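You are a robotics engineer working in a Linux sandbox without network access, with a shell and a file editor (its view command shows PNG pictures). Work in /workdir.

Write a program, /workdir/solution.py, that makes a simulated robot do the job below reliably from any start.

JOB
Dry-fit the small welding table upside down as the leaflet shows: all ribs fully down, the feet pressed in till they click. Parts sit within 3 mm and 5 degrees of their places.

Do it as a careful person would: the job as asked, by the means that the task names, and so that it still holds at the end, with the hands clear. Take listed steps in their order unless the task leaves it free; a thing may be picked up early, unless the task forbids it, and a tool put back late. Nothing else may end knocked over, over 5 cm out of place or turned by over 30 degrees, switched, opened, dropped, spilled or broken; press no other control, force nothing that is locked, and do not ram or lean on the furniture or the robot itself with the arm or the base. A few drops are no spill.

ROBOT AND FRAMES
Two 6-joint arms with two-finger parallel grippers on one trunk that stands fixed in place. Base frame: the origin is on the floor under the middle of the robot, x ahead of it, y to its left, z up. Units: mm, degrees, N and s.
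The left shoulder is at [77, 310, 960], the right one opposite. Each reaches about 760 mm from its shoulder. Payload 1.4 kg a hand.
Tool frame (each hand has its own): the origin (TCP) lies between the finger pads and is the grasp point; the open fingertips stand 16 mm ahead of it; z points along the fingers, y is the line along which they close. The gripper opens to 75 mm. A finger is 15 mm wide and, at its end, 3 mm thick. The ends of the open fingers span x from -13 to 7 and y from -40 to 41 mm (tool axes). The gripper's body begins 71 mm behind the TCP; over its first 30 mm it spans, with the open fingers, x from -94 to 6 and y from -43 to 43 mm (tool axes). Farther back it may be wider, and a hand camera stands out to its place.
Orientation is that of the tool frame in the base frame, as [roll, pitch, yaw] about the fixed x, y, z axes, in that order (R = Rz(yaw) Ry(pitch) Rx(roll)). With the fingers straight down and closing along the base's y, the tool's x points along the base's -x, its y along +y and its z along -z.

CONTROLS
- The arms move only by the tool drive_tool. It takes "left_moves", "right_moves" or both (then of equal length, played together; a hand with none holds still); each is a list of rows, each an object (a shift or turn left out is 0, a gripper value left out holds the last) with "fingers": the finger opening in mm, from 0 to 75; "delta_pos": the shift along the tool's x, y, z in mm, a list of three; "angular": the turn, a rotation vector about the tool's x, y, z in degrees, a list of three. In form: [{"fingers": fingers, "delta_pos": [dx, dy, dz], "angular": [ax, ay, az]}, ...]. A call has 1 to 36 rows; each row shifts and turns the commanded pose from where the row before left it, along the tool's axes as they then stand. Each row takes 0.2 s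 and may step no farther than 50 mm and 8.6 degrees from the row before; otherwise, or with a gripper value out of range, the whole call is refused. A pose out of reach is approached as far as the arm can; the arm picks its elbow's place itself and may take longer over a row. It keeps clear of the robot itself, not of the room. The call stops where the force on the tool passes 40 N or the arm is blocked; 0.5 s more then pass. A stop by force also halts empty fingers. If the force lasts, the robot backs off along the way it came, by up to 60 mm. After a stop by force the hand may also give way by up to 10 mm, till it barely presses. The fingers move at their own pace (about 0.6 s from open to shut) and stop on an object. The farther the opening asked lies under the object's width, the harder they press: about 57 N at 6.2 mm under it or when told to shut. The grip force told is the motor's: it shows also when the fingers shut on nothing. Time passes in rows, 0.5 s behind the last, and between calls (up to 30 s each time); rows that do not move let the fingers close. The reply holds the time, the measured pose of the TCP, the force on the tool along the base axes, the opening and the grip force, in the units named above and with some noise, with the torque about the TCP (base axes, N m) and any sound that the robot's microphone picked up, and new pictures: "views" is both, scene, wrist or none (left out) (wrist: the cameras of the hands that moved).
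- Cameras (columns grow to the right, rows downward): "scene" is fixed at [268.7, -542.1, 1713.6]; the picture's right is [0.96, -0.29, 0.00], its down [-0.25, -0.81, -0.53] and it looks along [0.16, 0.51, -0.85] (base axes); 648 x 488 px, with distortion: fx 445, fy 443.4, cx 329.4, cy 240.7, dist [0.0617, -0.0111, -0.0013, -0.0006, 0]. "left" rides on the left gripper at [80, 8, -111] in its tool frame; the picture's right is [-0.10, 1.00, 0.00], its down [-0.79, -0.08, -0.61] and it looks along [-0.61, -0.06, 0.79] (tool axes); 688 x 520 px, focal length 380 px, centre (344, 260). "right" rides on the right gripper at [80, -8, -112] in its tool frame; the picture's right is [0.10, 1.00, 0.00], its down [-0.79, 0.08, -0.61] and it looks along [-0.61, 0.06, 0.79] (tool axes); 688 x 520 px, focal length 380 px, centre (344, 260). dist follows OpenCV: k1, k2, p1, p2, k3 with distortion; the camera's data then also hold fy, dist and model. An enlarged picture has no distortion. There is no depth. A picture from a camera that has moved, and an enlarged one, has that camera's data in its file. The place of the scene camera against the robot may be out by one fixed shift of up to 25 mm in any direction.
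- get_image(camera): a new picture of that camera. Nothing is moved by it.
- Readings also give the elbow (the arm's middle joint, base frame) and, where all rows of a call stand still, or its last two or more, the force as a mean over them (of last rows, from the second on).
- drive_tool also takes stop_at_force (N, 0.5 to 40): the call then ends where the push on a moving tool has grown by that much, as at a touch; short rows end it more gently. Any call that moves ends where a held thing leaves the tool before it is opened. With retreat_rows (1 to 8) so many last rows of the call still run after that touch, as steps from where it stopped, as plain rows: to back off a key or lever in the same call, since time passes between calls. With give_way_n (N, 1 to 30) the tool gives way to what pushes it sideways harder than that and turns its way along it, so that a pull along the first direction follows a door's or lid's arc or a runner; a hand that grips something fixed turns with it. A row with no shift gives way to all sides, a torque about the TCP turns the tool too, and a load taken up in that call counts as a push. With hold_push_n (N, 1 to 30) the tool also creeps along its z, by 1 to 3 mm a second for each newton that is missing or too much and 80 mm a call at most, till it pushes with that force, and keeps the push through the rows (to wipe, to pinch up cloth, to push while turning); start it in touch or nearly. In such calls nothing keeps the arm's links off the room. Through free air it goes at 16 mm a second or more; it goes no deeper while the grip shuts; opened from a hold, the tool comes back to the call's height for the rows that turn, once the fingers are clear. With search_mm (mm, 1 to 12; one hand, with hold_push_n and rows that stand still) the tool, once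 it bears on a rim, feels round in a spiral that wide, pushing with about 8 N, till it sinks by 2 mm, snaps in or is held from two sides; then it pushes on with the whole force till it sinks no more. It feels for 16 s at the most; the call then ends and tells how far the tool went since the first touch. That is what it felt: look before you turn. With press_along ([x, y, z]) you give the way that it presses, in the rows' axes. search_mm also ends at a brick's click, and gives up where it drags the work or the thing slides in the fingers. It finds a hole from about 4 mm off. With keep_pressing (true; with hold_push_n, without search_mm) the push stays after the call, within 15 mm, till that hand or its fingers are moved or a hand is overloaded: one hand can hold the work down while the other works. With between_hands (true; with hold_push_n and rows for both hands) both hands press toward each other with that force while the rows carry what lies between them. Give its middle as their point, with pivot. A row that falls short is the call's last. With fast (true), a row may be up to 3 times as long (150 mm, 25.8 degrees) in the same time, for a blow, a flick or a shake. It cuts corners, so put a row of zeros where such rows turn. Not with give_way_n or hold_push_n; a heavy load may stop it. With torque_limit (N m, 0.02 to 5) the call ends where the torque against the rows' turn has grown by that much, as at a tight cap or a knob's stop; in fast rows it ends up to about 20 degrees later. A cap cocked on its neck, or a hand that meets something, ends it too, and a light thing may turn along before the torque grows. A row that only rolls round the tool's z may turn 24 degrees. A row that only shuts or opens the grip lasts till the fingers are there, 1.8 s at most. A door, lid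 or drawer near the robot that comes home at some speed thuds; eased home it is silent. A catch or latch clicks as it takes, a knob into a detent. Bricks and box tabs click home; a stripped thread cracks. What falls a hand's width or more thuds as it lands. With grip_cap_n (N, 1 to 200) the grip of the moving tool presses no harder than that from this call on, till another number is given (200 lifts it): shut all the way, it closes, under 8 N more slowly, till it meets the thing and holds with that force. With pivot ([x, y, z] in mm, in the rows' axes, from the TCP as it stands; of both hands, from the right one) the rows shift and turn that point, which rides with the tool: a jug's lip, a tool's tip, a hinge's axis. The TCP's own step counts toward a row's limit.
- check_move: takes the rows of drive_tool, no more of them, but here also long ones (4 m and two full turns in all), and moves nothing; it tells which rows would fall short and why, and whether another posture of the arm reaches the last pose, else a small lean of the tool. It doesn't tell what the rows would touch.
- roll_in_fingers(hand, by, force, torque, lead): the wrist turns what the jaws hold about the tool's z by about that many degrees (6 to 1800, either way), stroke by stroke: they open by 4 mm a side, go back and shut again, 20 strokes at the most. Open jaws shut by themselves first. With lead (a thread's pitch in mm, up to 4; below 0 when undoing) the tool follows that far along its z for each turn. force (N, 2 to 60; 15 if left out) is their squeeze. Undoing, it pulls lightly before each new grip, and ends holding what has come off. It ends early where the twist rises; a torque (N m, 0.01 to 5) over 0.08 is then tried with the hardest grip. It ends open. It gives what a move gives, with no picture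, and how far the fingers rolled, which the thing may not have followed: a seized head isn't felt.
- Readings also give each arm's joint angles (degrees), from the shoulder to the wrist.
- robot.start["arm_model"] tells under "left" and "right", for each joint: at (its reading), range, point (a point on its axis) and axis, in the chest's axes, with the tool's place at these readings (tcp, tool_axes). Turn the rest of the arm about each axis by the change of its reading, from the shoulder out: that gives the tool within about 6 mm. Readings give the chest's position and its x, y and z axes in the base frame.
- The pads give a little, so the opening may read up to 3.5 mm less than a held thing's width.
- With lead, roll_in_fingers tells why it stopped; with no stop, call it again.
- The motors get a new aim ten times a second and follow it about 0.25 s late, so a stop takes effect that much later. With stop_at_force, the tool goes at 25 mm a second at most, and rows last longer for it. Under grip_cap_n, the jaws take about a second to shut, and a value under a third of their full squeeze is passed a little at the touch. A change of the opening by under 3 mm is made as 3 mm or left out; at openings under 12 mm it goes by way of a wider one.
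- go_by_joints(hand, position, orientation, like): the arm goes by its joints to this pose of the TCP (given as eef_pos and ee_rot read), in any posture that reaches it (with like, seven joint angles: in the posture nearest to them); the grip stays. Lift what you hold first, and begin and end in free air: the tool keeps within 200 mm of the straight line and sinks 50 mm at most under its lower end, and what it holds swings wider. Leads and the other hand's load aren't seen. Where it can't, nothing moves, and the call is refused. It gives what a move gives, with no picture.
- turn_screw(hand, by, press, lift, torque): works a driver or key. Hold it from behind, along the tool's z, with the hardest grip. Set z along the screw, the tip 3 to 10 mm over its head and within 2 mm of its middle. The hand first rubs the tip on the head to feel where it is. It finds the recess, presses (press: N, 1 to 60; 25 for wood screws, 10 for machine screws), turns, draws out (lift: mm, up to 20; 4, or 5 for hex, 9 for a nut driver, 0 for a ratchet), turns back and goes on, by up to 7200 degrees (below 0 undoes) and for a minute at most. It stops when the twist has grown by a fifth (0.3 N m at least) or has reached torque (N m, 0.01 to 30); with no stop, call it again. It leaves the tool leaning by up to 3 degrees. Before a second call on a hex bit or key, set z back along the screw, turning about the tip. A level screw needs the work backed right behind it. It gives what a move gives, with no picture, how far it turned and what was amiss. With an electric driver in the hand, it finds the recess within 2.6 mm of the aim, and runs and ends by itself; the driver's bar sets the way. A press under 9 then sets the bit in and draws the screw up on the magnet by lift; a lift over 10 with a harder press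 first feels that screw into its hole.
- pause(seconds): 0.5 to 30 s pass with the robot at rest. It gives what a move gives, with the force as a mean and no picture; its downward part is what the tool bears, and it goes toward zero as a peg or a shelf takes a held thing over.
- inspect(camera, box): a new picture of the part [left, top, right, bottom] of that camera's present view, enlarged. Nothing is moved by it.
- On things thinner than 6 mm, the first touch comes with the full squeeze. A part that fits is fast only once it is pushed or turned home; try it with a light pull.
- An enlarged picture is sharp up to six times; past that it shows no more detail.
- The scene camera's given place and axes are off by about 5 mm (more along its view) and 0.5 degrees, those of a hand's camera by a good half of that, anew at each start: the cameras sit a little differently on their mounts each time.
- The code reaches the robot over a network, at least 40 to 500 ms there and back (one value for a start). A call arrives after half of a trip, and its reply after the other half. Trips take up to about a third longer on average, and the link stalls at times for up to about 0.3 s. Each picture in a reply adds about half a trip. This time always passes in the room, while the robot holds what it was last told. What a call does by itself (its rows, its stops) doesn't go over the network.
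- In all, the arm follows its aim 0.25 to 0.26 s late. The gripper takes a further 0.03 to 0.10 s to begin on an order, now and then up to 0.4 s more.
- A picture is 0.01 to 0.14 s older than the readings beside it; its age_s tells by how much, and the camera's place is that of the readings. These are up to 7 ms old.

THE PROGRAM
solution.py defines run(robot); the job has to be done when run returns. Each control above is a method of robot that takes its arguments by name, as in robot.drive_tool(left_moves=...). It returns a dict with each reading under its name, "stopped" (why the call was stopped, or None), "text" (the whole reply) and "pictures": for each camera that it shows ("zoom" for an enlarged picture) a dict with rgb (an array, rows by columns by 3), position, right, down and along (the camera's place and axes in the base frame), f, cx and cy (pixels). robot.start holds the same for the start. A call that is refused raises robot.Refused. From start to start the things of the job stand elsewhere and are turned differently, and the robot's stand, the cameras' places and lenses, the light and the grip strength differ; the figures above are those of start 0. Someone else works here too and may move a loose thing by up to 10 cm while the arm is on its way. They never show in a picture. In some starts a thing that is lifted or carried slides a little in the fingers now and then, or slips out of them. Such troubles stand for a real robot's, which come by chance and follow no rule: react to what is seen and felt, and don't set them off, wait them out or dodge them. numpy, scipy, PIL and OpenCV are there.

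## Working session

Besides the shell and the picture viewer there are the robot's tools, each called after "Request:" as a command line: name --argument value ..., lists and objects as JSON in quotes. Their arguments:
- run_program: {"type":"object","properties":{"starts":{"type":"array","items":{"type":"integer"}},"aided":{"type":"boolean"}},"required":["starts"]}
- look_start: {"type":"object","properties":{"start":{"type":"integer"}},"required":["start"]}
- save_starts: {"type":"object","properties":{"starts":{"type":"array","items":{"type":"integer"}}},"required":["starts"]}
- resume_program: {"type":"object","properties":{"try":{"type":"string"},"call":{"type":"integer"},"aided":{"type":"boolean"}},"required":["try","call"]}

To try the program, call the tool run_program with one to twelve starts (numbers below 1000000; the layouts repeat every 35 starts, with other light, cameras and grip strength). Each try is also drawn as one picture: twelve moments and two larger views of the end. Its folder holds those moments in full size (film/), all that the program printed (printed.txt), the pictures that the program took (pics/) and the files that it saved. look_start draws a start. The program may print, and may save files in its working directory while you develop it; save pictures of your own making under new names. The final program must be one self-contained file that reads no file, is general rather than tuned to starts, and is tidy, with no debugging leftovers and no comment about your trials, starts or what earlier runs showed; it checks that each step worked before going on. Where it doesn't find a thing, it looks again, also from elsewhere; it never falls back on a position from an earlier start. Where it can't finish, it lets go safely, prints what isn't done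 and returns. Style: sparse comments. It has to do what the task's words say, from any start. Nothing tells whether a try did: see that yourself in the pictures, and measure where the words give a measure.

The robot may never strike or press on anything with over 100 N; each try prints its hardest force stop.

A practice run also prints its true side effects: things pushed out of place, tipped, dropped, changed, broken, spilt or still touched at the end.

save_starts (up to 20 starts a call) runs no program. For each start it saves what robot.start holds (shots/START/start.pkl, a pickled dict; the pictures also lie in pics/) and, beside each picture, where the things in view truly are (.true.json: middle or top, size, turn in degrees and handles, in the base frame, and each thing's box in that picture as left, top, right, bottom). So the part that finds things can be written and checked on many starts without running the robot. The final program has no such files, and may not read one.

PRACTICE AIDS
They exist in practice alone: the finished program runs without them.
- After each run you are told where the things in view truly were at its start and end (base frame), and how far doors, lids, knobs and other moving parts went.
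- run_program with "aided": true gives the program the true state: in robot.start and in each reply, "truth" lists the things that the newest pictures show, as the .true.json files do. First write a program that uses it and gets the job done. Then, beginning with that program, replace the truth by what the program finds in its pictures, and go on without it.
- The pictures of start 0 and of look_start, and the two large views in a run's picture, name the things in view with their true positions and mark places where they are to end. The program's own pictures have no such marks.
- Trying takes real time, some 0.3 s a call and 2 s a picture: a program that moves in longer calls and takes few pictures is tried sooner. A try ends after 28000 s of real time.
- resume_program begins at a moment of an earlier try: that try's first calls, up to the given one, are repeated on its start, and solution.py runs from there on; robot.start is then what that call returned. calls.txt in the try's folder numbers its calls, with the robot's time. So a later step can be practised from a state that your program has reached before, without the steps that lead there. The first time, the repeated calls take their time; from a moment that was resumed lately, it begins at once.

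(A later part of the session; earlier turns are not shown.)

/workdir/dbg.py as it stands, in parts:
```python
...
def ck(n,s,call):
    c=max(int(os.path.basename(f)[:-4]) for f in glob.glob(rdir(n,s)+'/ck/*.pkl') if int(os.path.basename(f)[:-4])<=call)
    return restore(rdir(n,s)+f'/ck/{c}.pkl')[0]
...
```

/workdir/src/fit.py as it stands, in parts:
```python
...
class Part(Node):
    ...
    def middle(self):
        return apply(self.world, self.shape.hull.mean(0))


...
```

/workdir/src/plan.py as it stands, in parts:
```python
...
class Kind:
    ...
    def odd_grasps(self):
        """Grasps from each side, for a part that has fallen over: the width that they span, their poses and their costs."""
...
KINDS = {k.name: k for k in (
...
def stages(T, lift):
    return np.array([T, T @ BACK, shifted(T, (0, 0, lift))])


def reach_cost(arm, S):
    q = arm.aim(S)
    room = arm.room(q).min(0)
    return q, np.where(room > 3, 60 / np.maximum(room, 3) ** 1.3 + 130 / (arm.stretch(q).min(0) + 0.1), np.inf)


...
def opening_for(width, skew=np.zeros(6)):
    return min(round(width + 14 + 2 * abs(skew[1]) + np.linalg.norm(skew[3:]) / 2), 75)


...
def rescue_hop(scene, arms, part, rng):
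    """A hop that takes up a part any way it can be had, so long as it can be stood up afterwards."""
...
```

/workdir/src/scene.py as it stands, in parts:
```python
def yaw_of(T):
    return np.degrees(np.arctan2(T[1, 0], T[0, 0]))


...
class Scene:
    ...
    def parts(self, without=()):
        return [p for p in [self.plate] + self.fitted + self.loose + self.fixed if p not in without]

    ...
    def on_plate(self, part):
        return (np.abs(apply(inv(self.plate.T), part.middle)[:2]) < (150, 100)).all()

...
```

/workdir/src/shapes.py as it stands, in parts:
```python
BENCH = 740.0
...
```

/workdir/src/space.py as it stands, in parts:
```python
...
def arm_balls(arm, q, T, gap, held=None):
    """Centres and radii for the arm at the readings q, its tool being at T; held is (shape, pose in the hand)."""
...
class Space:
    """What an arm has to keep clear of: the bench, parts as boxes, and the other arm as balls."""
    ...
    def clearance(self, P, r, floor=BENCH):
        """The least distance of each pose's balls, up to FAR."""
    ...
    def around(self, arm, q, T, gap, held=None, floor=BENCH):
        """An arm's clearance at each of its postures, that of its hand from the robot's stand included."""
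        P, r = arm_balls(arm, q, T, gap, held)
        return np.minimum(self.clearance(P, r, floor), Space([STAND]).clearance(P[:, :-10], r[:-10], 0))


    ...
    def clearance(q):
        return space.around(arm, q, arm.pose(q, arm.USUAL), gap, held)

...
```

View /workdir/v/m.png

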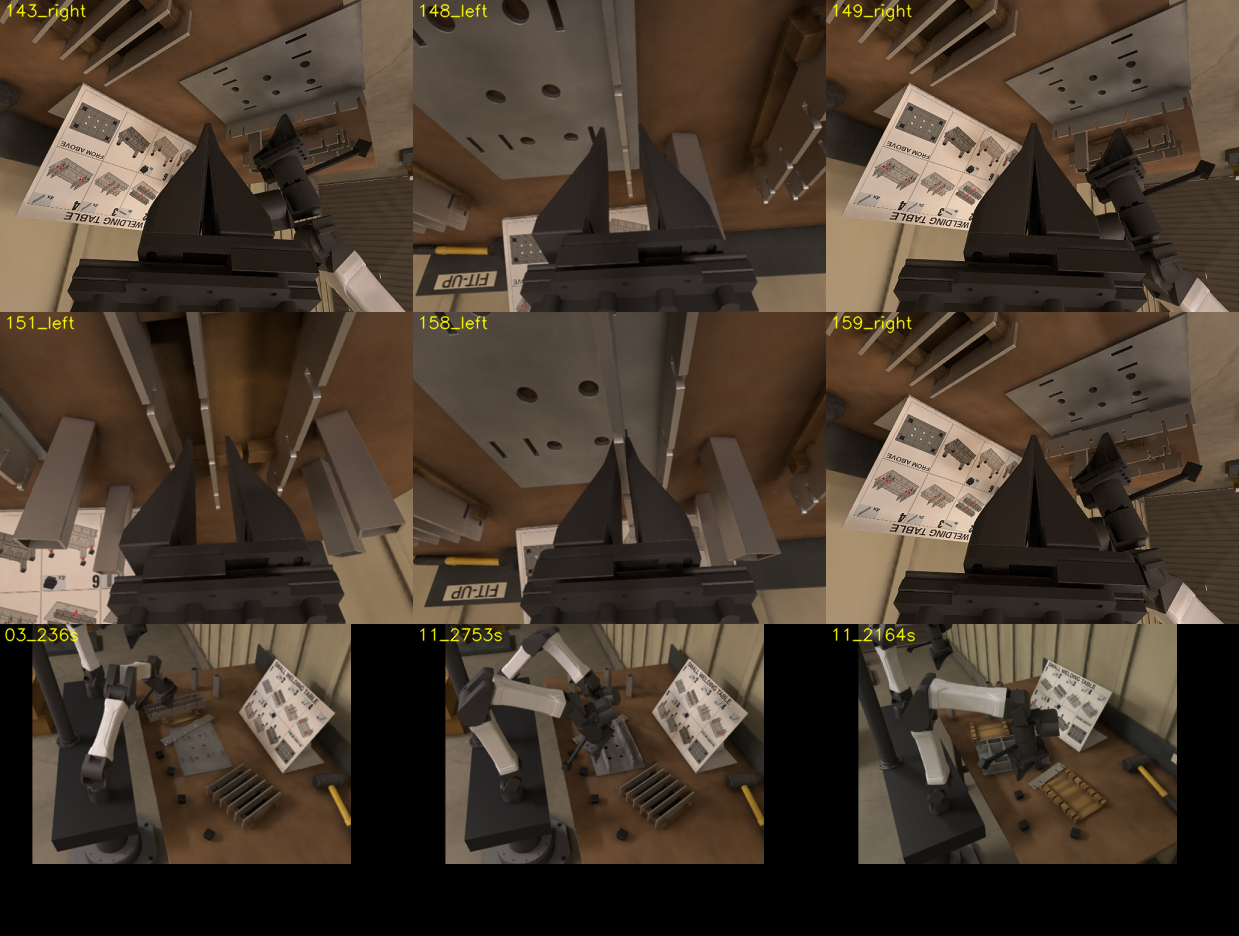

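```bash
cd /workdir && cat > t49.py <<'E'
from dbg import *
n,s,c=map(int,sys.argv[1:4]) if 'sys' in dir() else (0,0,0)
E
cat > t49.py <<'E'
from dbg import *
import sys
n,s,c=map(int,sys.argv[1:4])
j=ck(n,s,c); S=j.scene
for p in S.loose:
    if p.T[2,2]<.95 or S.on_plate(p):
        print(p.kind,p.middle.round(),p.T[:3,:3].round(2).tolist())
        way=KINDS[p.kind]; space=Space(S.parts([p]),exact=True)
        for width,grasps,awk in way.odd_grasps():
            St=stages(p.T@grasps,way.lift)
            for arm in j.arms:
                q,rc=reach_cost(arm,St); ok=np.isfinite(rc)
                if ok.any():
                    cl=np.min([space.around(arm,q[k][ok],St[k][ok],opening_for(width),floor=BENCH-3) for k in range(3)],0)
                    if cl.max()>-6:
                        i=np.flatnonzero(ok)[cl.argmax()]
                        P,r=arm_balls(arm,q[:,i],St[:,i],opening_for(width))
                        print(' w',width,arm.hand,ok.sum(),'best clear',cl.max().round(1),sorted([(round(float(Space([o],exact=True).clearance(P,r,0).min()),1),o.kind) for o in S.parts([p])])[:2])
        print(rescue_hop(S,j.arms,p,np.random.default_rng(0)))
print('plate',S.plate.T[:3,3].round(),yaw_of(S.plate.T))
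E
python t49.py 35 62 76; python t49.py 35 56 405
```

```text
long [444.  71. 748.] [[0.91, 0.0, 0.42], [0.42, 0.0, -0.91], [-0.0, 1.0, 0.0]]
 w 44.00000000000001 left 43 best clear -4.2 [(-4.2, 'plate'), (27.4, 'long rack')]
 w 44.00000000000001 right 31 best clear -4.2 [(-4.2, 'plate'), (31.4, 'long rack')]
 w 44.00000000000001 left 8 best clear -4.0 [(-4.0, 'plate'), (24.5, 'long rack')]
None
plate [456. -55. 746.] 88.49214297212183
cross [ 506. -240.  743.] [[0.96, -0.0, -0.28], [0.28, 0.0, 0.96], [-0.0, -1.0, 0.01]]
 w 44.00000000000001 right 39 best clear -1.4 [(-1.1, 'cross rack'), (7.2, 'foot')]
None
plate [434. -55. 746.] -12.384863811978223
```

```bash
cd /workdir && cat t42.py; sed -n 118,210p src/find.py; head -c 1500 seekA.txt; wc -l seek?.txt
```

```text
from dbg import *
import sys
out={}
for n,s in eval(sys.argv[1]):
    D=list(drops(n,s))
    for i,(c,k,ks) in enumerate(D):
        try:
            job=ck(n,s,c); vs=views_of(job,n,s,ks); sc=job.scene
            sc.learn_from(vs,sc.plate); sc.lost=[]
            for j in range(i):
                if (n,s,j) in out and out[n,s,j][2]>.64: sc.loose.append(Part(out[n,s,j][0],out[n,s,j][4]))
            sc.review(vs)
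            g,sh,p=sc.seek(vs,sc.missing[-1]); sets=[Edges(v,[p],sc.parts()+[p]) for v in vs]; [e.search(6,4) for e in sets]
            out[n,s,i]=(k,g,sh,agreement(sets)[1],p.T,[(q.kind,q.T) for q in sc.loose],[q.kind for q in sc.lost],sc.missing[-1].T)
            print(n,s,i,k,'gain %.0f share %.2f count %.0f'%(g,sh,agreement(sets)[1]),apply(p.T,p.shape.hull.mean(0)).round(),'tilt %.0f'%np.degrees(np.arccos(p.T[2,2])),[q.kind for q in sc.lost],flush=True)
            e=max(sets,key=lambda e:e.weight.sum()); cv2.imwrite(f'v/seek_{s}_{i}.jpg',draw(e.view,sets,gain=1.3,mask=False))
        except Exception as e: print(n,s,i,'ERR',repr(e),flush=True)
        pickle.dump(out,open(sys.argv[2],'wb'))


def edge_field(grid, views, z):
    """The views' edges on the level z; what truly lies on that level adds up."""
    total, weights = 0, 0
    for view in views:
        colours, weight = grid.rectify(view, z)
        total, weights = total + weight * doubled_edges(colours, 0.05, (0, 1)), weights + weight
    return total / (weights + 0.25)


def guesses(grid, views, kind, rest, yaws, count):
    """Likely poses of a part that stands as in the pose rest, by the outline of its top."""
    S = SHAPES[kind].pieces
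    P, along = apply(rest, S[:, :3]), S[:, 3:6] @ rest[:3, :3].T
    z = P[:, 2].max()
    top = (P[:, 2] > z - 0.5) & (np.abs(along[:, 2]) < 0.1)
    P, along = np.vstack([P[top] + k * along[top] for k in (-1 / 3, 0, 1 / 3)]), np.tile(along[top], (3, 1))
    values = -np.exp(2j * np.arctan2(along[:, 1], along[:, 0])) / len(P)
    found = grid.best(edge_field(grid, views, z), lambda yaw: (P @ rotm((0, 0, yaw)).T, values * np.exp(2j * np.radians(yaw))), yaws)
    return [(score, T @ rest) for score, T in grid.peaks(*found, 0, 14, count)]


def edge_map(image, blur):
    """A picture's new edges, spread out and made to add up to nothing."""
    g = (doubled_edges(image[..., :3].copy(), 0.02) * image[..., 3]).astype(np.complex64)
    g = np.dstack([g.real, g.imag])
    return ((cv2.GaussianBlur(g, (0, 0), blur) - 0.7 * cv2.GaussianBlur(g, (0, 0), 3 * blur)) * blur).view(np.complex64)[..., 0]


def tumbled(views, known, kind, near, count):
    """Likely poses of a part that may lie any way up close to the pose near: random ones that climb the new edges."""
    shape, rng = SHAPES[kind], np.random.default_rng(0)
    middle, length = shape.hull.mean(0), np.ptp(shape.hull, axis=0).max() / 2
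    lengthwise = frame(w=(0, 90 * (kind == 'leg'), 0)) @ frame(-middle)
    images = [np.dstack([view.log, unexplained(view, known) * view.clear]) for view in views]
    S = shape.pieces[shape.pieces[:, 12] > 0]
    S = S[rng.permutation(len(S))[:120]]
    P, along, n1, n2 = apply(lengthwise, S[:, :3]), *(S[:, i:i + 3] @ lengthwise[:3, :3].T for i in (3, 6, 9))
    outline = np.float32([np.c_[P, np.ones(len(P))], np.c_[P + along, np.ones(len(P))]]).swapaxes(1, 2)
    faces = np.float32([np.c_[n, -(n * P).sum(1)] for n in (n1, n2)]).swapaxes(1, 2)

    grid = Grid(near[:2, 3] - 300, near[:2, 3] + 300, 3.0)
    space = Space(known, exact=True)
    solid = np.array([space.clearance(np.insert(grid.xy, 2, BENCH + z, -1).reshape(-1, 1, 3), np.zeros(1), BENCH - 2) < 1
                      for z in range(-3, 130, 3)]).reshape(-1, *grid.size)

    def poses(X):
        return shifted(spin(2, X[:, 3]) @ spin(1, X[:, 4]) @ spin(0, X[:, 5]), X[:, :3])

    def score(X, maps, some):
        T, total = poses(X), 0
        for view, edges in zip(views, maps):
            C = np.float32(inv(view.camera) @ T)
            a, b = ((C[:, 0] @ p + 1j * (C[:, 1] @ p)) * view.f / np.maximum(C[:, 2] @ p, 30) for p in outline[..., :some])
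            at = a + complex(*view.centre + 0.5)
            inside = (at.real > 0) & (at.real < view.size[0]) & (at.imag > 0) & (at.imag < view.size[1])
            edge = edges.ravel()[(at.imag.astype(np.int32) * view.size[0] + at.real.astype(np.int32)) * inside]
            eye = np.float32(np.c_[-np.einsum('nij,ni->nj', C[:, :3, :3], C[:, :3, 3]), np.ones(len(C))])
            facing = np.maximum(eye @ faces[0, :, :some], eye @ faces[1, :, :some]) > 0
            total = total - ((edge * np.conj(b - a) ** 2).real / (np.abs(b - a) ** 2 + 4) * (inside & facing)).mean(1)
        cells = [((T[:, i] @ outline[0, :, :some] - low) / 3 + 0.5).astype(int) for i, low in zip((2, 0, 1), (BENCH - 3, *grid.low))]
        return total / len(views) - 0.3 * solid.ravel()[np.ravel_multi_index(cells, solid.shape, 'clip')].mean(1)

    def drawn(n):
        X = rng.normal(size=(n, 6)) * (45, 45, 0, 1, 1, 1) + (*apply(near, middle)[:2], 0, 0, 0, 0)
        X[:, 3] = yaw_of(near @ inv(lengthwise)) + X[:, 3] * rng.choice((5, 5, 20, 180) if length > 90 else (180,), n)
        X[:, 4] *= rng.choice((0, 0, 4, 20) if length > 90 else (0, 0, 15, 50), n)
        X[:, 5] = rng.choice(range(0, 360, 90), n) + X[:, 5] * rng.choice((0, 40), n)
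        X[:, 2] = BENCH - (poses(X)[:, 2] @ outline[0]).min(1) + rng.uniform(0, 55, n) * (rng.random(n) < 0.6)
        return X

    X, stride = None, np.array([3, 3, 4, 200 / length, 200 / length, 12])
    for blur, some, keep in ((5.0, 50, 900), (3.0, 80, 300), (1.6, 120, 300)):
        maps = [edge_map(image, blur) for image in images]
        if X is None:
            X = np.vstack([X[np.argsort(-score(X, maps, some))[:20]] for X in (drawn(3000) for _ in range(100))])
        best = score(X, maps, some)
        for _ in range(40):
            Y = X + rng.normal(size=X.shape) * stride * blur / 5 * (rng.random(X.shape) < 0.6)
            Y[:, :3] += poses(X)[:, :3, 0] * rng.normal(size=(len(X), 1)) * length / 12 * (rng.random((len(X), 1)) < 0.3)
            new = score(Y, maps, some)
            X, best = np.where((new > best)[:, None], Y, X), np.maximum(new, best)
        X = X[np.argsort(-best)[:keep]]
    found = []
    for T in poses(X):
        if len(found) < count and all(cdist(apply(T, P), apply(other, P)).min(1).mean() > length / 40 + 4 for other in found):
            found.append(T)
    return [T @ lengthwise for T in found]
28 3 0 long gain 433 share 0.94 count 884 [445. 278. 773.] tilt 0 []
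28 3 1 cross gain 267 share 0.92 count 501 [ 462. -335.  777.] tilt 61 []
28 3 2 leg gain 169 share 0.87 count 272 [428. 383. 803.] tilt 1 []
28 3 3 foot gain 55 share 0.72 count 192 [246.  89. 752.] tilt 1 ['foot']
28 5 0 long gain 234 share 0.88 count 832 [446. 294. 773.] tilt 0 []
28 5 1 cross gain 230 share 0.90 count 530 [ 573. -351.  770.] tilt 0 []
28 5 2 leg gain 78 share 0.72 count 222 [613. 446. 755.] tilt 90 []
28 5 3 foot gain 75 share 0.72 count 208 [ 358. -254.  751.] tilt 2 []
28 5 4 foot gain 56 share 0.68 count 225 [313. 128. 752.] tilt 4 []
28 7 0 long gain 523 share 0.89 count 921 [481. 274. 791.] tilt 0 []
28 7 1 cross gain 238 share 0.91 count 541 [ 505. -375.  770.] tilt 0 []
28 7 2 leg gain 151 share 0.84 count 264 [417. 479. 799.] tilt 180 []
28 7 3 foot gain 85 share 0.77 count 204 [ 288. -104.  752.] tilt 1 []
28 7 4 foot gain 79 share 0.77 count 189 [ 378. -363.  755.] tilt 89 []
28 9 0 long gain 107 share 0.82 count 836 [428. 198. 772.] tilt 0 []
28 9 1 cross gain 158 share 0.92 count 532 [ 473. -241.  770.] tilt 0 []
28 9 2 leg gain 236 share 0.83 count 361 [473. 384. 754.] tilt 90 []
28 9 3 foot gain 75 share 0.78 count 188 [ 505. -431.  751.] tilt 3 []
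28 9 4 foot gain 93 share 0.77 count 207 [ 324. -410.  753.] tilt 3 []
  19 seekA.txt
  32 seekB.txt
  51 total
```

```bash
cd /workdir && W=150 ./L 35 52 . 10000 | awk '$1>=690 && $1<=790' | grep -vE 'review|still| go |plate|at grasp' | cut -c1-140 | head -48
```

```text
692 1939 SEEK foot 78.92 0.82 133.76 [631.4 -561.6 754.6] 74.56
692 1939 meeting 14.23 [365.3 -128.8 930.6] [-0.4 8.1 -5.9] [9.6 -2.6 -1.1]
692 1939 HOP foot right False 27.07 [621.6 -567.8 757.8] False [-13.8 -100.8] 24.00 [-0.0 -16.0 -0.0]
695 1974 spot foot 0.92 45.27 0.83 [0.3 -0.7 0.6 -2.7 1.2 0.6] #218
698 1986 gripped 23.10 [0.1 0.2 0.5 -0.1 -0.1 -0.2]
700 1987 held foot 0.52 20.05 [0.9 -1.3 -2.4 -3.2 6.7 1.5] [0.3 1.1 0.3 1.3 0.8 0.7] #219
700 1987 held foot 1.00 15.50 [-1.8 7.4 -3.0 -7.7 8.0 -1.1] [0.3 1.2 0.7 2.7 0.7 0.7] #219
719 2049 SEEK foot 109.28 0.78 218.83 [367.7 -380.5 755.2] 88.25
719 2049 meeting 16.97 [320.9 1.9 948.4] [0.7 9.0 -4.3] [1.2 -8.3 -5.5]
719 2049 HOP foot right False 5.58 [376.0 -389.1 755.7] False [0.0 -65.6] 29.60 [0.0 0.0 0.0]
722 2083 spot foot 0.94 38.82 0.94 [0.3 -1.2 0.7 0.4 -0.6 -0.4] #226
725 2094 gripped 29.30 [-0.4 -0.2 -0.2 0.1 0.0 0.0]
727 2096 held foot 1.00 19.16 [0.0 -0.6 2.3 0.0 -0.2 0.0] [0.3 0.7 0.3 0.5 0.9 0.7] #227
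728 2097 meeting 14.84 [320.9 1.9 948.4] [0.7 9.0 -4.3] [1.2 -8.3 -5.5]
731 2110 held foot 0.94 19.08 [-0.0 -0.3 0.0 -0.5 -0.1 0.1] [0.3 0.6 0.3 0.4 0.7 0.7] #228
734 2120 offered 0.93 38.45 [0.0 5.6 -2.5 -0.8 -0.2 -0.5] #229
737 2135 gripped 39.60 [1.2 -0.1 0.2 -0.0 0.2 -0.2]
757 2202 SEEK foot 113.45 0.80 219.94 [372.0 -375.4 755.2] 74.94
757 2202 meeting 17.03 [316.8 -79.7 1005.4] [1.8 8.0 -5.7] [2.2 -9.2 -3.3]
757 2202 HOP foot right False 4.67 [380.2 -367.2 758.3] False [0.0 -65.6] 29.60 [0.0 0.0 0.0]
759 2232 spot foot 0.95 39.32 0.95 [0.7 1.8 1.8 -0.4 0.4 -0.1] #236
762 2243 gripped 29.00 [1.2 1.5 0.2 -0.3 0.2 0.1]
764 2245 held foot 1.00 18.50 [-0.2 1.4 0.7 -0.4 -0.4 0.0] [0.4 0.7 0.3 0.5 0.9 0.7] #237
765 2246 meeting 14.80 [316.8 -79.7 1005.4] [1.8 8.0 -5.7] [2.2 -9.2 -3.3]
767 2254 held foot 1.00 19.75 [-0.1 0.8 0.2 0.5 0.2 -0.0] [0.3 0.6 0.3 0.4 0.7 0.8] #238
770 2263 offered 0.90 38.86 [1.6 -5.7 -3.9 -1.1 0.2 -0.2] #239
773 2278 gripped 38.90 [1.2 -0.3 0.5 -0.1 0.3 -0.0]
```

```bash
cd /workdir; wc -l src/*.py; cat conf.json; cat build.sh
```

```text
   274 src/arm.py
    34 src/exp.py
    34 src/exp_drop.py
    11 src/exp_old.py
    29 src/exp_slip.py
   206 src/find.py
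   261 src/fit.py
   573 src/job.py
   132 src/kin.py
    87 src/model.py
   311 src/plan.py
   190 src/scene.py
    83 src/shapes.py
   128 src/space.py
   112 src/tail.py
  2465 total
{"most":9,"exp":"/workdir/src/exp_slip.py","p":{"long":0.2,"cross":0.2,"leg":0.2,"foot":0.3}}
#!/bin/bash
# ./build.sh dev | final
cd /workdir/src; F="kin.py shapes.py fit.py model.py find.py space.py scene.py plan.py arm.py job.py"
if [ "$1" = final ]; then cat $F | grep -vE '^\s*(note|checkpoint)\(' > ../solution.py
else (echo "import os; os.environ['OPENBLAS_NUM_THREADS']='1'"; cat $F tail.py) > ../solution.py; fi
cd ..; python -m py_compile solution.py && wc -l solution.py
```

```bash
cd /workdir; cat src/plan.py
```

```text
APPROACH = 45.0
BACK = frame((0, 0, -APPROACH))


def tips_down(lean, depth):
    """The tool's pose with the fingers' ends at the origin and their lowest corner that deep."""
    T = down((0, 0, 0), 0, lean)
    return shifted(T, (-apply(T, (1, 0, 12))[0], 0, -depth - apply(T, [(-5, 0, 16), (8, 0, 16)])[:, 2].min()))


def leaning(sigma):
    """The covariance of a rib that may lean about its lower edge."""
    v = sigma * np.array([0, -np.radians(44), 0, 1, 0, 0])
    return np.outer(v, v)


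class Kind:
    """How the parts of one kind are found, gripped and placed. A part's origin is in the middle of its top."""

    def __init__(self, name, places, weight, opening, lift, depth, home, short, tilt, least, racked=0):
        self.name, self.places, self.count, self.shape = name, places, len(places), SHAPES[name]
        self.weight, self.opening, self.lift, self.least = weight, opening, lift, least
        self.depth, self.home, self.hover = depth, home, depth + 9
        self.short, self.tilt = np.r_[short, 0], np.r_[tilt, 0]
        self.rib, self.width, self.height = bool(racked), 2 * self.shape.hull[1, 1], -self.shape.hull[0, 2]
        self.relay = 40 if self.rib else 14
        self.turns = spin(2, np.arange(0, 360, 180 if self.rib else 90))
        self.standing = frame((0, 0, BENCH + self.height))
        self.rests = [(self.standing, np.arange(0, 180, 1.5) if self.rib else range(0, 90, 10))]
        if self.rib:
            self.rests.insert(0, (frame((0, 0, BENCH + racked)), np.arange(-60, 60, 1.5)))
        offsets = {'long': (0, -14, 14, -52, 52), 'cross': (0, -14, 14, -28, 28)}.get(name, (0,))
        leans = {'leg': (-10, 5, 20, 30, 40, 50, 60, 75), 'foot': (-15, 0, 12, 24, 35, 45)}.get(name, (-15, 0, 10, 20, 30, 40))
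        self.grasps = np.array([self.grasp(u, lean) for u in offsets for lean in leans])
        self.awkward = np.array([(u / 22) ** 2 + ((lean - 8) / 22) ** 2 for u in offsets for lean in leans])

    def grasp(self, along, lean):
        if self.name == 'foot':
            return tips_down(lean, 8.5)
        T = down((0, 0, 0), 0, lean)
        return shifted(T, (along, 0, -13 if self.rib else -16) - apply(T, (0, 0, 5)))

    def odd_grasps(self):
        """Grasps from each side, for a part that has fallen over: the width that they span, their poses and their costs."""
        body = np.array([2 * self.shape.hull[1, 0], self.width, 44 if self.rib else self.height])
        for R in Rot.create_group('O').as_matrix():
            length, width, height = np.abs(R.T) @ body
            if max(width, height) < 50:
                face = frame((0, 0, -body[2] / 2), rotv(R)) @ frame((0, 0, height / 2))
                ways = [(u, lean, depth) for u in ((0, -14, 14, -28, 28, -41, 41) if length > 50 else (0,))
                        for lean in (-20, -5, 10, 25, 35, 45, 55) for depth in (4.6, 7, 10, 18, 25)
                        if 6 * (min(height, width) > 5) + 3 < depth < height + 6]
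                yield (width, np.array([face @ frame((u, 0, 0)) @ tips_down(lean, depth) for u, lean, depth in ways]),
                       np.array([(u / 16) ** 2 + (lean / 22) ** 2 + 50 / min(depth, 18) for u, lean, depth in ways]))

    def avoid(self, grasp):
        self.awkward += 3 * (np.abs(self.grasps - grasp).max((1, 2)) < 0.01)

    def doubt(self, T, shift):
        """The covariance, in its own axes, of a part at rest whose place is that unsure."""
        cov = pivoting(frame(self.shape.hull.mean(0), -rotv(T)), spread(shift, shift, 0.8, 0.6, 0.6, shift * (0.5 if self.rib else 2.5)))
        return cov + (spread(4 * shift, 0, 0, 0, 0, 0) + leaning(2.5)) * self.rib


CORNERS = [(a * 117.1, b * 67.1) for a in (-1, 1) for b in (-1, 1)]
KINDS = {k.name: k for k in (
    Kind('long', [frame((0, y, 44)) for y in LONG_Y], 1.65, 22, 36, 5.4, 2.6, (0, 3), (0, 6), 0.35, 57),
    Kind('cross', [frame((x, 0, 44), (0, 0, 90)) for x in CROSS_X], 1.05, 22, 36, 44, 3, (0, 0), (0, 0), 0.45, 52),
    Kind('leg', [frame((*c, 120)) for c in CORNERS], 0.7, 50, 20, 44, 7, (1.5, 1.5), (3, 3), 0.17),
    Kind('foot', [frame((*c, 132)) for c in CORNERS], 0.15, 50, 20, 12, 7, (1.3, 1.3), (3, 3), 0.3))}
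STEPS = [('long', (0, 1, 2, 3)), ('cross', (2, 3)), ('cross', (0, 1, 4, 5)), ('leg', (0, 1, 2, 3)), ('foot', (0, 1, 2, 3))]


def stages(T, lift):
    return np.array([T, T @ BACK, shifted(T, (0, 0, lift))])


def reach_cost(arm, S):
    q = arm.aim(S)
    room = arm.room(q).min(0)
    return q, np.where(room > 3, 60 / np.maximum(room, 3) ** 1.3 + 130 / (arm.stretch(q).min(0) + 0.1), np.inf)


def grasp_cost(arm, S, space, opening, floor=BENCH):
    q, cost = reach_cost(arm, S)
    for i in np.array_split(np.argwhere(np.isfinite(cost)), 1 + cost.size // 1500):
        i = tuple(i.T)
        clear = np.min([space.around(arm, q[k][i], S[k][i], opening, floor=floor) for k in range(len(S))], 0)
        cost[i] += np.where(clear > 2.5, 25 / np.maximum(clear, 2.5) ** 1.5, np.inf)
    return cost


def usable(arms, way, poses, space, lift, grasps=None):
    """The cost of each arm's grasps on a part at each of these poses, and the part's best turn for it."""
    S = stages(poses[:, None, None] @ way.turns[:, None] @ (way.grasps if grasps is None else grasps), lift)
    costs = np.stack([grasp_cost(arm, S, space, way.opening) + (way.awkward if grasps is None else 0) for arm in arms], 1)
    return costs.min(2), costs.argmin(2)


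class Hop:
    """One arm takes a part, turned into the pose source, with one grasp to the pose target.

    With a skew the hand stands that far off the grasp, and the closing fingers move the part.
    """

    def __init__(self, cost, arm, part, source, grasp, target=None, final=False, width=None, skew=np.zeros(6)):
        self.cost, self.arm, self.part, self.source, self.grasp, self.target, self.final = cost, arm, part, source, grasp, target, final
        self.skew, self.width, self.opening = skew, KINDS[part.kind].width, KINDS[part.kind].opening
        if width:
            self.width, self.opening = width, opening_for(width, skew)

    @property
    def tool(self):
        return self.source @ self.grasp @ frame(self.skew[:3], self.skew[3:])


def opening_for(width, skew=np.zeros(6)):
    return min(round(width + 14 + 2 * abs(skew[1]) + np.linalg.norm(skew[3:]) / 2), 75)


def stations(scene, way):
    """Places on the bare bench where a part can stand clear of everything."""
    xy = Grid((210, -420), (640, 460), 40 if way.rib else 32).xy.reshape(-1, 2)
    poses = np.array([frame((*p, 0), (0, 0, yaw)) for p in xy for yaw in range(0, 360 // len(way.turns), 30)]) @ way.standing
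    P = apply(poses, hull_balls(way.shape)[::3, :3])
    free = Space(scene.parts() + [STAND]).clearance(P, np.full(P.shape[1], 2.5), 0) > 22
    return poses[free & (scene.inland(P) > 22).all(1) & scene.mosaic.at(scene.bare, P).all(1)]


def next_hop(scene, arms, parts, goal):
    """The first hop of the cheapest way for one of these parts to its goal, if need be over stations on the bench."""
    way = KINDS[parts[0].kind]
    space = Space(scene.parts())
    ahead, turn = (x[0] for x in usable(arms, way, goal[None], space, way.hover))
    targets, final = goal @ way.turns[turn], np.ones(ahead.shape, bool)
    picks = [usable(arms, way, p.T[None], Space(scene.parts([p])), way.lift) for p in parts]
    begin = np.array([cost[0] for cost, _ in picks])
    if (begin + ahead).min() > begin.min() + ahead.min() + way.relay:
        poses = stations(scene, way)
        there, turn = usable(arms, way, poses, space, way.lift)
        for _ in range(2 if len(poses) else 0):
            through = there + (there + ahead).min((1, 2))[:, None, None] + way.relay
            best = through.argmin(0)
            better = through.min(0) < ahead
            via = poses[best] @ way.turns[np.take_along_axis(turn, best[None], 0)[0]]
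            ahead, targets, final = np.minimum(through.min(0), ahead), np.where(better[..., None, None], via, targets), final & ~better
    total = begin + ahead
    p, a, g = np.unravel_index(total.argmin(), total.shape)
    if np.isfinite(total[p, a, g]):
        return Hop(total[p, a, g], arms[a], parts[p], parts[p].T @ way.turns[picks[p][1][0, a, g]], way.grasps[g], targets[a, g], final[a, g])


def hop_aside(scene, arms, part):
    """The easiest hop that takes a part to some station."""
    way = KINDS[part.kind]
    poses = stations(scene, way)
    begin, first = usable(arms, way, part.T[None], Space(scene.parts([part])), way.lift)
    there, turn = usable(arms, way, poses, Space(scene.parts()), way.lift)
    s, a, g = np.unravel_index((begin + there).argmin(), there.shape)
    if np.isfinite((begin + there).min()):
        return Hop(0, arms[a], part, part.T @ way.turns[first[0, a, g]], way.grasps[g], poses[s] @ way.turns[turn[s, a, g]], False)


def station_for(scene, arm, way, grip):
    """Where an arm can best stand a part that it holds with this grip, or None."""
    poses = stations(scene, way)
    cost, turn = (x.ravel() for x in usable([arm], way, poses, Space(scene.parts()), way.lift, grip[None]))
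    if cost.min(initial=np.inf) < 30:
        return poses[cost.argmin()] @ way.turns[turn[cost.argmin()]]


def lay_bys(scene, arm):
    """Tool poses that have the held part just above the bare bench, the best first."""
    way, balls = KINDS[arm.held.kind], gripper_balls(round(arm.gap))
    body = apply(arm.held.T, hull_balls(way.shape)[:, :3])
    xy = Grid((210, -420), (640, 460), 40).xy.reshape(-1, 2)
    poses = np.array([down((*p, 0), yaw, lean) for p in xy for yaw in range(-90, 91, 45) for lean in (0, 20)])
    lowest = np.minimum(apply(poses, body)[..., 2].min(1) - 2.5, (apply(poses, balls[:, :3])[..., 2] - balls[:, 3]).min(1))
    poses = shifted(poses, np.outer(BENCH + 1 - lowest, UP))
    q, cost = reach_cost(arm, stages(poses, 30))
    clear = Space(scene.parts()).around(arm, q[0], poses, arm.gap + 20, (way.shape, arm.held.T), 0)
    cost += 100 / np.maximum(clear, 1) + 1000 * (scene.inland(apply(poses, body)).min(1) < 50)
    return [poses[i] for i in np.argsort(cost)[:5] if cost[i] < 100]


def meeting(scene, giver, way, grip, width):
    """Where a part that one arm holds can best be taken by the other: its pose and the new grasp, or None."""
    def hand(T, gap):
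        balls = gripper_balls(round(gap))
        return apply(T, balls[:, :3]), balls[:, 3]

    taker = giver.partner
    grasps, awkward = (way.turns[:, None] @ way.grasps).reshape(-1, 4, 4), np.tile(way.awkward, len(way.turns))
    backs = [frame((0, 0, -APPROACH * k)) for k in (0, 0.5, 1)]
    apart = np.min([Space([], hand(grip, width)).clearance(*hand(grasps @ back, way.opening), -1000) for back in backs]
                   + [Space([], hand(grip @ back, opening_for(width))).clearance(*hand(grasps, way.width), -1000) for back in backs], 0)
    grasps, awkward = grasps[apart > -3], (awkward + 40 / np.maximum(apart + 5, 1))[apart > -3]
    rng = np.random.default_rng(0)
    poses = np.tile(np.eye(4), (12000, 1, 1))
    poses[:, :3, :3] = Rot.from_quat(rng.normal(size=(len(poses), 4))).as_matrix()
    poses[:, :3, 3] = rng.uniform((300, -130, 920), (450, 130, 1060), (len(poses), 3))
    given = reach_cost(giver, np.array([poses @ grip @ back for back in backs[::2]]))[1]
    poses, given = poses[given < 6], given[given < 6]
    cost = reach_cost(taker, np.array([poses[:, None] @ grasps @ back for back in backs[::2]]))[1] + given[:, None] + awkward
    space = Space(scene.parts())
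    for i, g in zip(*np.unravel_index(np.argsort(cost, None)[:300], cost.shape)):
        A, B = (np.array([poses[i] @ G @ back for back in backs[::2]]) for G in (grip, grasps[g]))
        qa, qb = giver.aim(A), taker.aim(B)
        held = (way.shape, inv(grip))
        (Pa, ra), (Pb, rb) = arm_balls(giver, qa[0], A[0], width, held), arm_balls(taker, qb, B, way.opening)
        clear = min(space.around(giver, qa, A, width, held).min(), space.around(taker, qb, B, way.opening).min(),
                    Space([], (Pa[-10:], ra[-10:])).clearance(Pb, rb).min(), Space([], (Pa, ra)).clearance(Pb[:, -10:], rb[-10:]).min())
        if np.isfinite(cost[i, g]) and clear > 25 and Space([], (Pa, ra)).clearance(Pb[1:], rb)[0] > 2:
            note('meeting', cost[i, g], poses[i, :3, 3], (poses[i] @ grip)[:3, 2] * 10, (poses[i] @ grasps[g])[:3, 2] * 10)
            return poses[i], grasps[g]


def rescue_hop(scene, arms, part, rng):
    """A hop that takes up a part any way it can be had, so long as it can be stood up afterwards."""
    way, space, options = KINDS[part.kind], Space(scene.parts([part]), exact=True), []
    for width, grasps, awkward in way.odd_grasps():
        uphill = (part.T @ grasps[0])[2, 1]
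        skews = [(np.zeros(6), 0)]
        if not way.rib:
            skews += [(angle * np.eye(6)[axis], angle ** 2 / 20) for axis in (3, 5) for angle in (-28, -16, 16, 28)]
        elif width > 40 and abs(uphill) > 0.25:
            skews += [(np.eye(6)[1] * np.sign(uphill) * shift, shift) for shift in (8, 12)]
        for skew, extra in skews:
            S = stages(part.T @ grasps @ frame(skew[:3], skew[3:]), way.lift)
            for arm in arms:
                cost = grasp_cost(arm, S, space, opening_for(width, skew), BENCH - 3) + awkward + extra
                cost += grasp_cost(arm, S[:1], space, width + 2, BENCH - 3) / 10 + rng.uniform(0, 2, len(cost))
                options += [Hop(c, arm, part, part.T, g, width=width, skew=skew) for c, g in zip(cost, grasps) if np.isfinite(c)]
    for hop in sorted(options, key=lambda h: h.cost)[:12]:
        if meeting(scene, hop.arm, way, hop.grasp, hop.width) or station_for(scene, hop.arm, way, hop.grasp) is not None:
            return hop


def work_cost(scene, arms, poses):
    """How hard the whole job is to reach with the plate at each of these poses."""
    total, built = 0, [Part('plate', np.eye(4))]
    for name, slots in STEPS:
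        way = KINDS[name]
        picks = [usable(arms, way, p.T[None], Space([]), way.lift)[0][0] for p in scene.loose if p.kind == name]
        if not picks:
            continue
        begin = np.median([np.minimum(c, 500) - min(c.min(), 500) for c in picks], 0)
        begin = np.minimum(begin, way.relay) + way.awkward
        for i in slots:
            S = stages(way.places[i] @ way.turns[:, None] @ way.grasps, way.hover)
            balls = gripper_balls(way.opening)
            clear = Space(built).clearance(apply(S.reshape(-1, 4, 4), balls[:, :3]), balls[:, 3], -6).reshape(S.shape[:3]).min(0)
            turn, grasp = np.nonzero(clear > 3)
            T = poses[:, None] @ S[:, None, turn, grasp]
            body = apply(T[0].reshape(-1, 4, 4), balls[-16:, :3])
            cramped = 300 * (Space([STAND]).clearance(body, balls[-16:, 3], 0) < 12).reshape(T.shape[1:3])
            costs = [reach_cost(arm, T)[1] + b[grasp] + cramped for arm, b in zip(arms, begin)]
            total = total + np.minimum(np.min(costs, (0, 2)), 300)
        built += [Part(name, way.places[i]) for i in slots]
    return total


def between(A, B, shares):
    w = rotv(inv(A) @ B)
    return np.array([shifted(A @ frame(w=w * k), (B[:3, 3] - A[:3, 3]) * k) for k in shares])


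def web_grasps():
    """Grips on the plate with a fingertip in each of two holes, and the opening at which the tips enter."""
    webs = [((x, 0), yaw, 47) for x in (-66, 0, 66) for yaw in (0, 180)]
    webs += [((x, y), yaw, 63) for x in (-33, 33) for y in (-25, 25) for yaw in (90, 270)]
    return [(frame((*xy, 0), (0, 0, yaw)) @ tips_down(lean, 5), gap) for xy, yaw, gap in webs for lean in (5, 15, 25, 33)]


def in_the_way(scene, target):
    """The things that the plate would come near on its way to a pose."""
    balls = hull_balls(SHAPES['plate'])
    P = apply(between(scene.plate.T, target, np.linspace(0, 1, 7)), balls[:, :3])
    near = [Space([p]).clearance(P, balls[:, 3], 0) for p in scene.loose + scene.fixed]
    return [p for p, c in zip(scene.loose + scene.fixed, near) if c.min() < min(c[0] - 1, 12)]


def plan_slide(scene, arms):
    """Where to slide the plate so that all its places are in reach: (arm, grasp, opening, target), or None."""
    here = scene.plate.T
    moves = np.array([(x, y, a) for x in range(40, -201, -20) for y in range(-90, 91, 30) for a in range(-45, 46, 15)])
    poses = np.array([shifted(here @ frame(w=(0, 0, a)), (x, y, 0)) for x, y, a in moves])
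    corners = apply(poses, [(*p, 0) for p in rect(300, 200)])
    keep = (scene.inland(corners).min(1) > -25) & (corners[..., 0].min(1) > STAND.shape.hull[1, 0] + 10) | ~moves.any(1)
    moves, poses = moves[keep], poses[keep]
    cost = work_cost(scene, arms, poses) + moves.any(1) * 25 + np.hypot(*moves.T[:2]) / 5 + np.abs(moves[:, 2]) / 2
    best, plan = cost[~moves.any(1)][0], None
    grasps, gaps = zip(*web_grasps())
    for i in np.argsort(cost):
        if cost[i] >= best:
            break
        blocking = in_the_way(scene, poses[i])
        if any(p.kind not in ('leg', 'foot') for p in blocking):
            continue
        S = stages(between(here, poses[i], np.linspace(0, 1, 4))[:, None] @ np.array(grasps), 20).reshape(12, -1, 4, 4)
        space = Space(scene.parts(blocking + [scene.plate]))
        for arm in arms:
            q, effort = reach_cost(arm, S)
            for g in np.argsort(effort)[:4]:
                total = cost[i] + 20 * len(blocking) + 3 * effort[g]
                if total < best and space.around(arm, q[:, g], S[:, g], gaps[g], floor=0).min() > 8:
                    best, plan = total, (arm, grasps[g], gaps[g], poses[i])
    note('slide', cost[~moves.any(1)][0], cost.min(), best)
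    return plan
```

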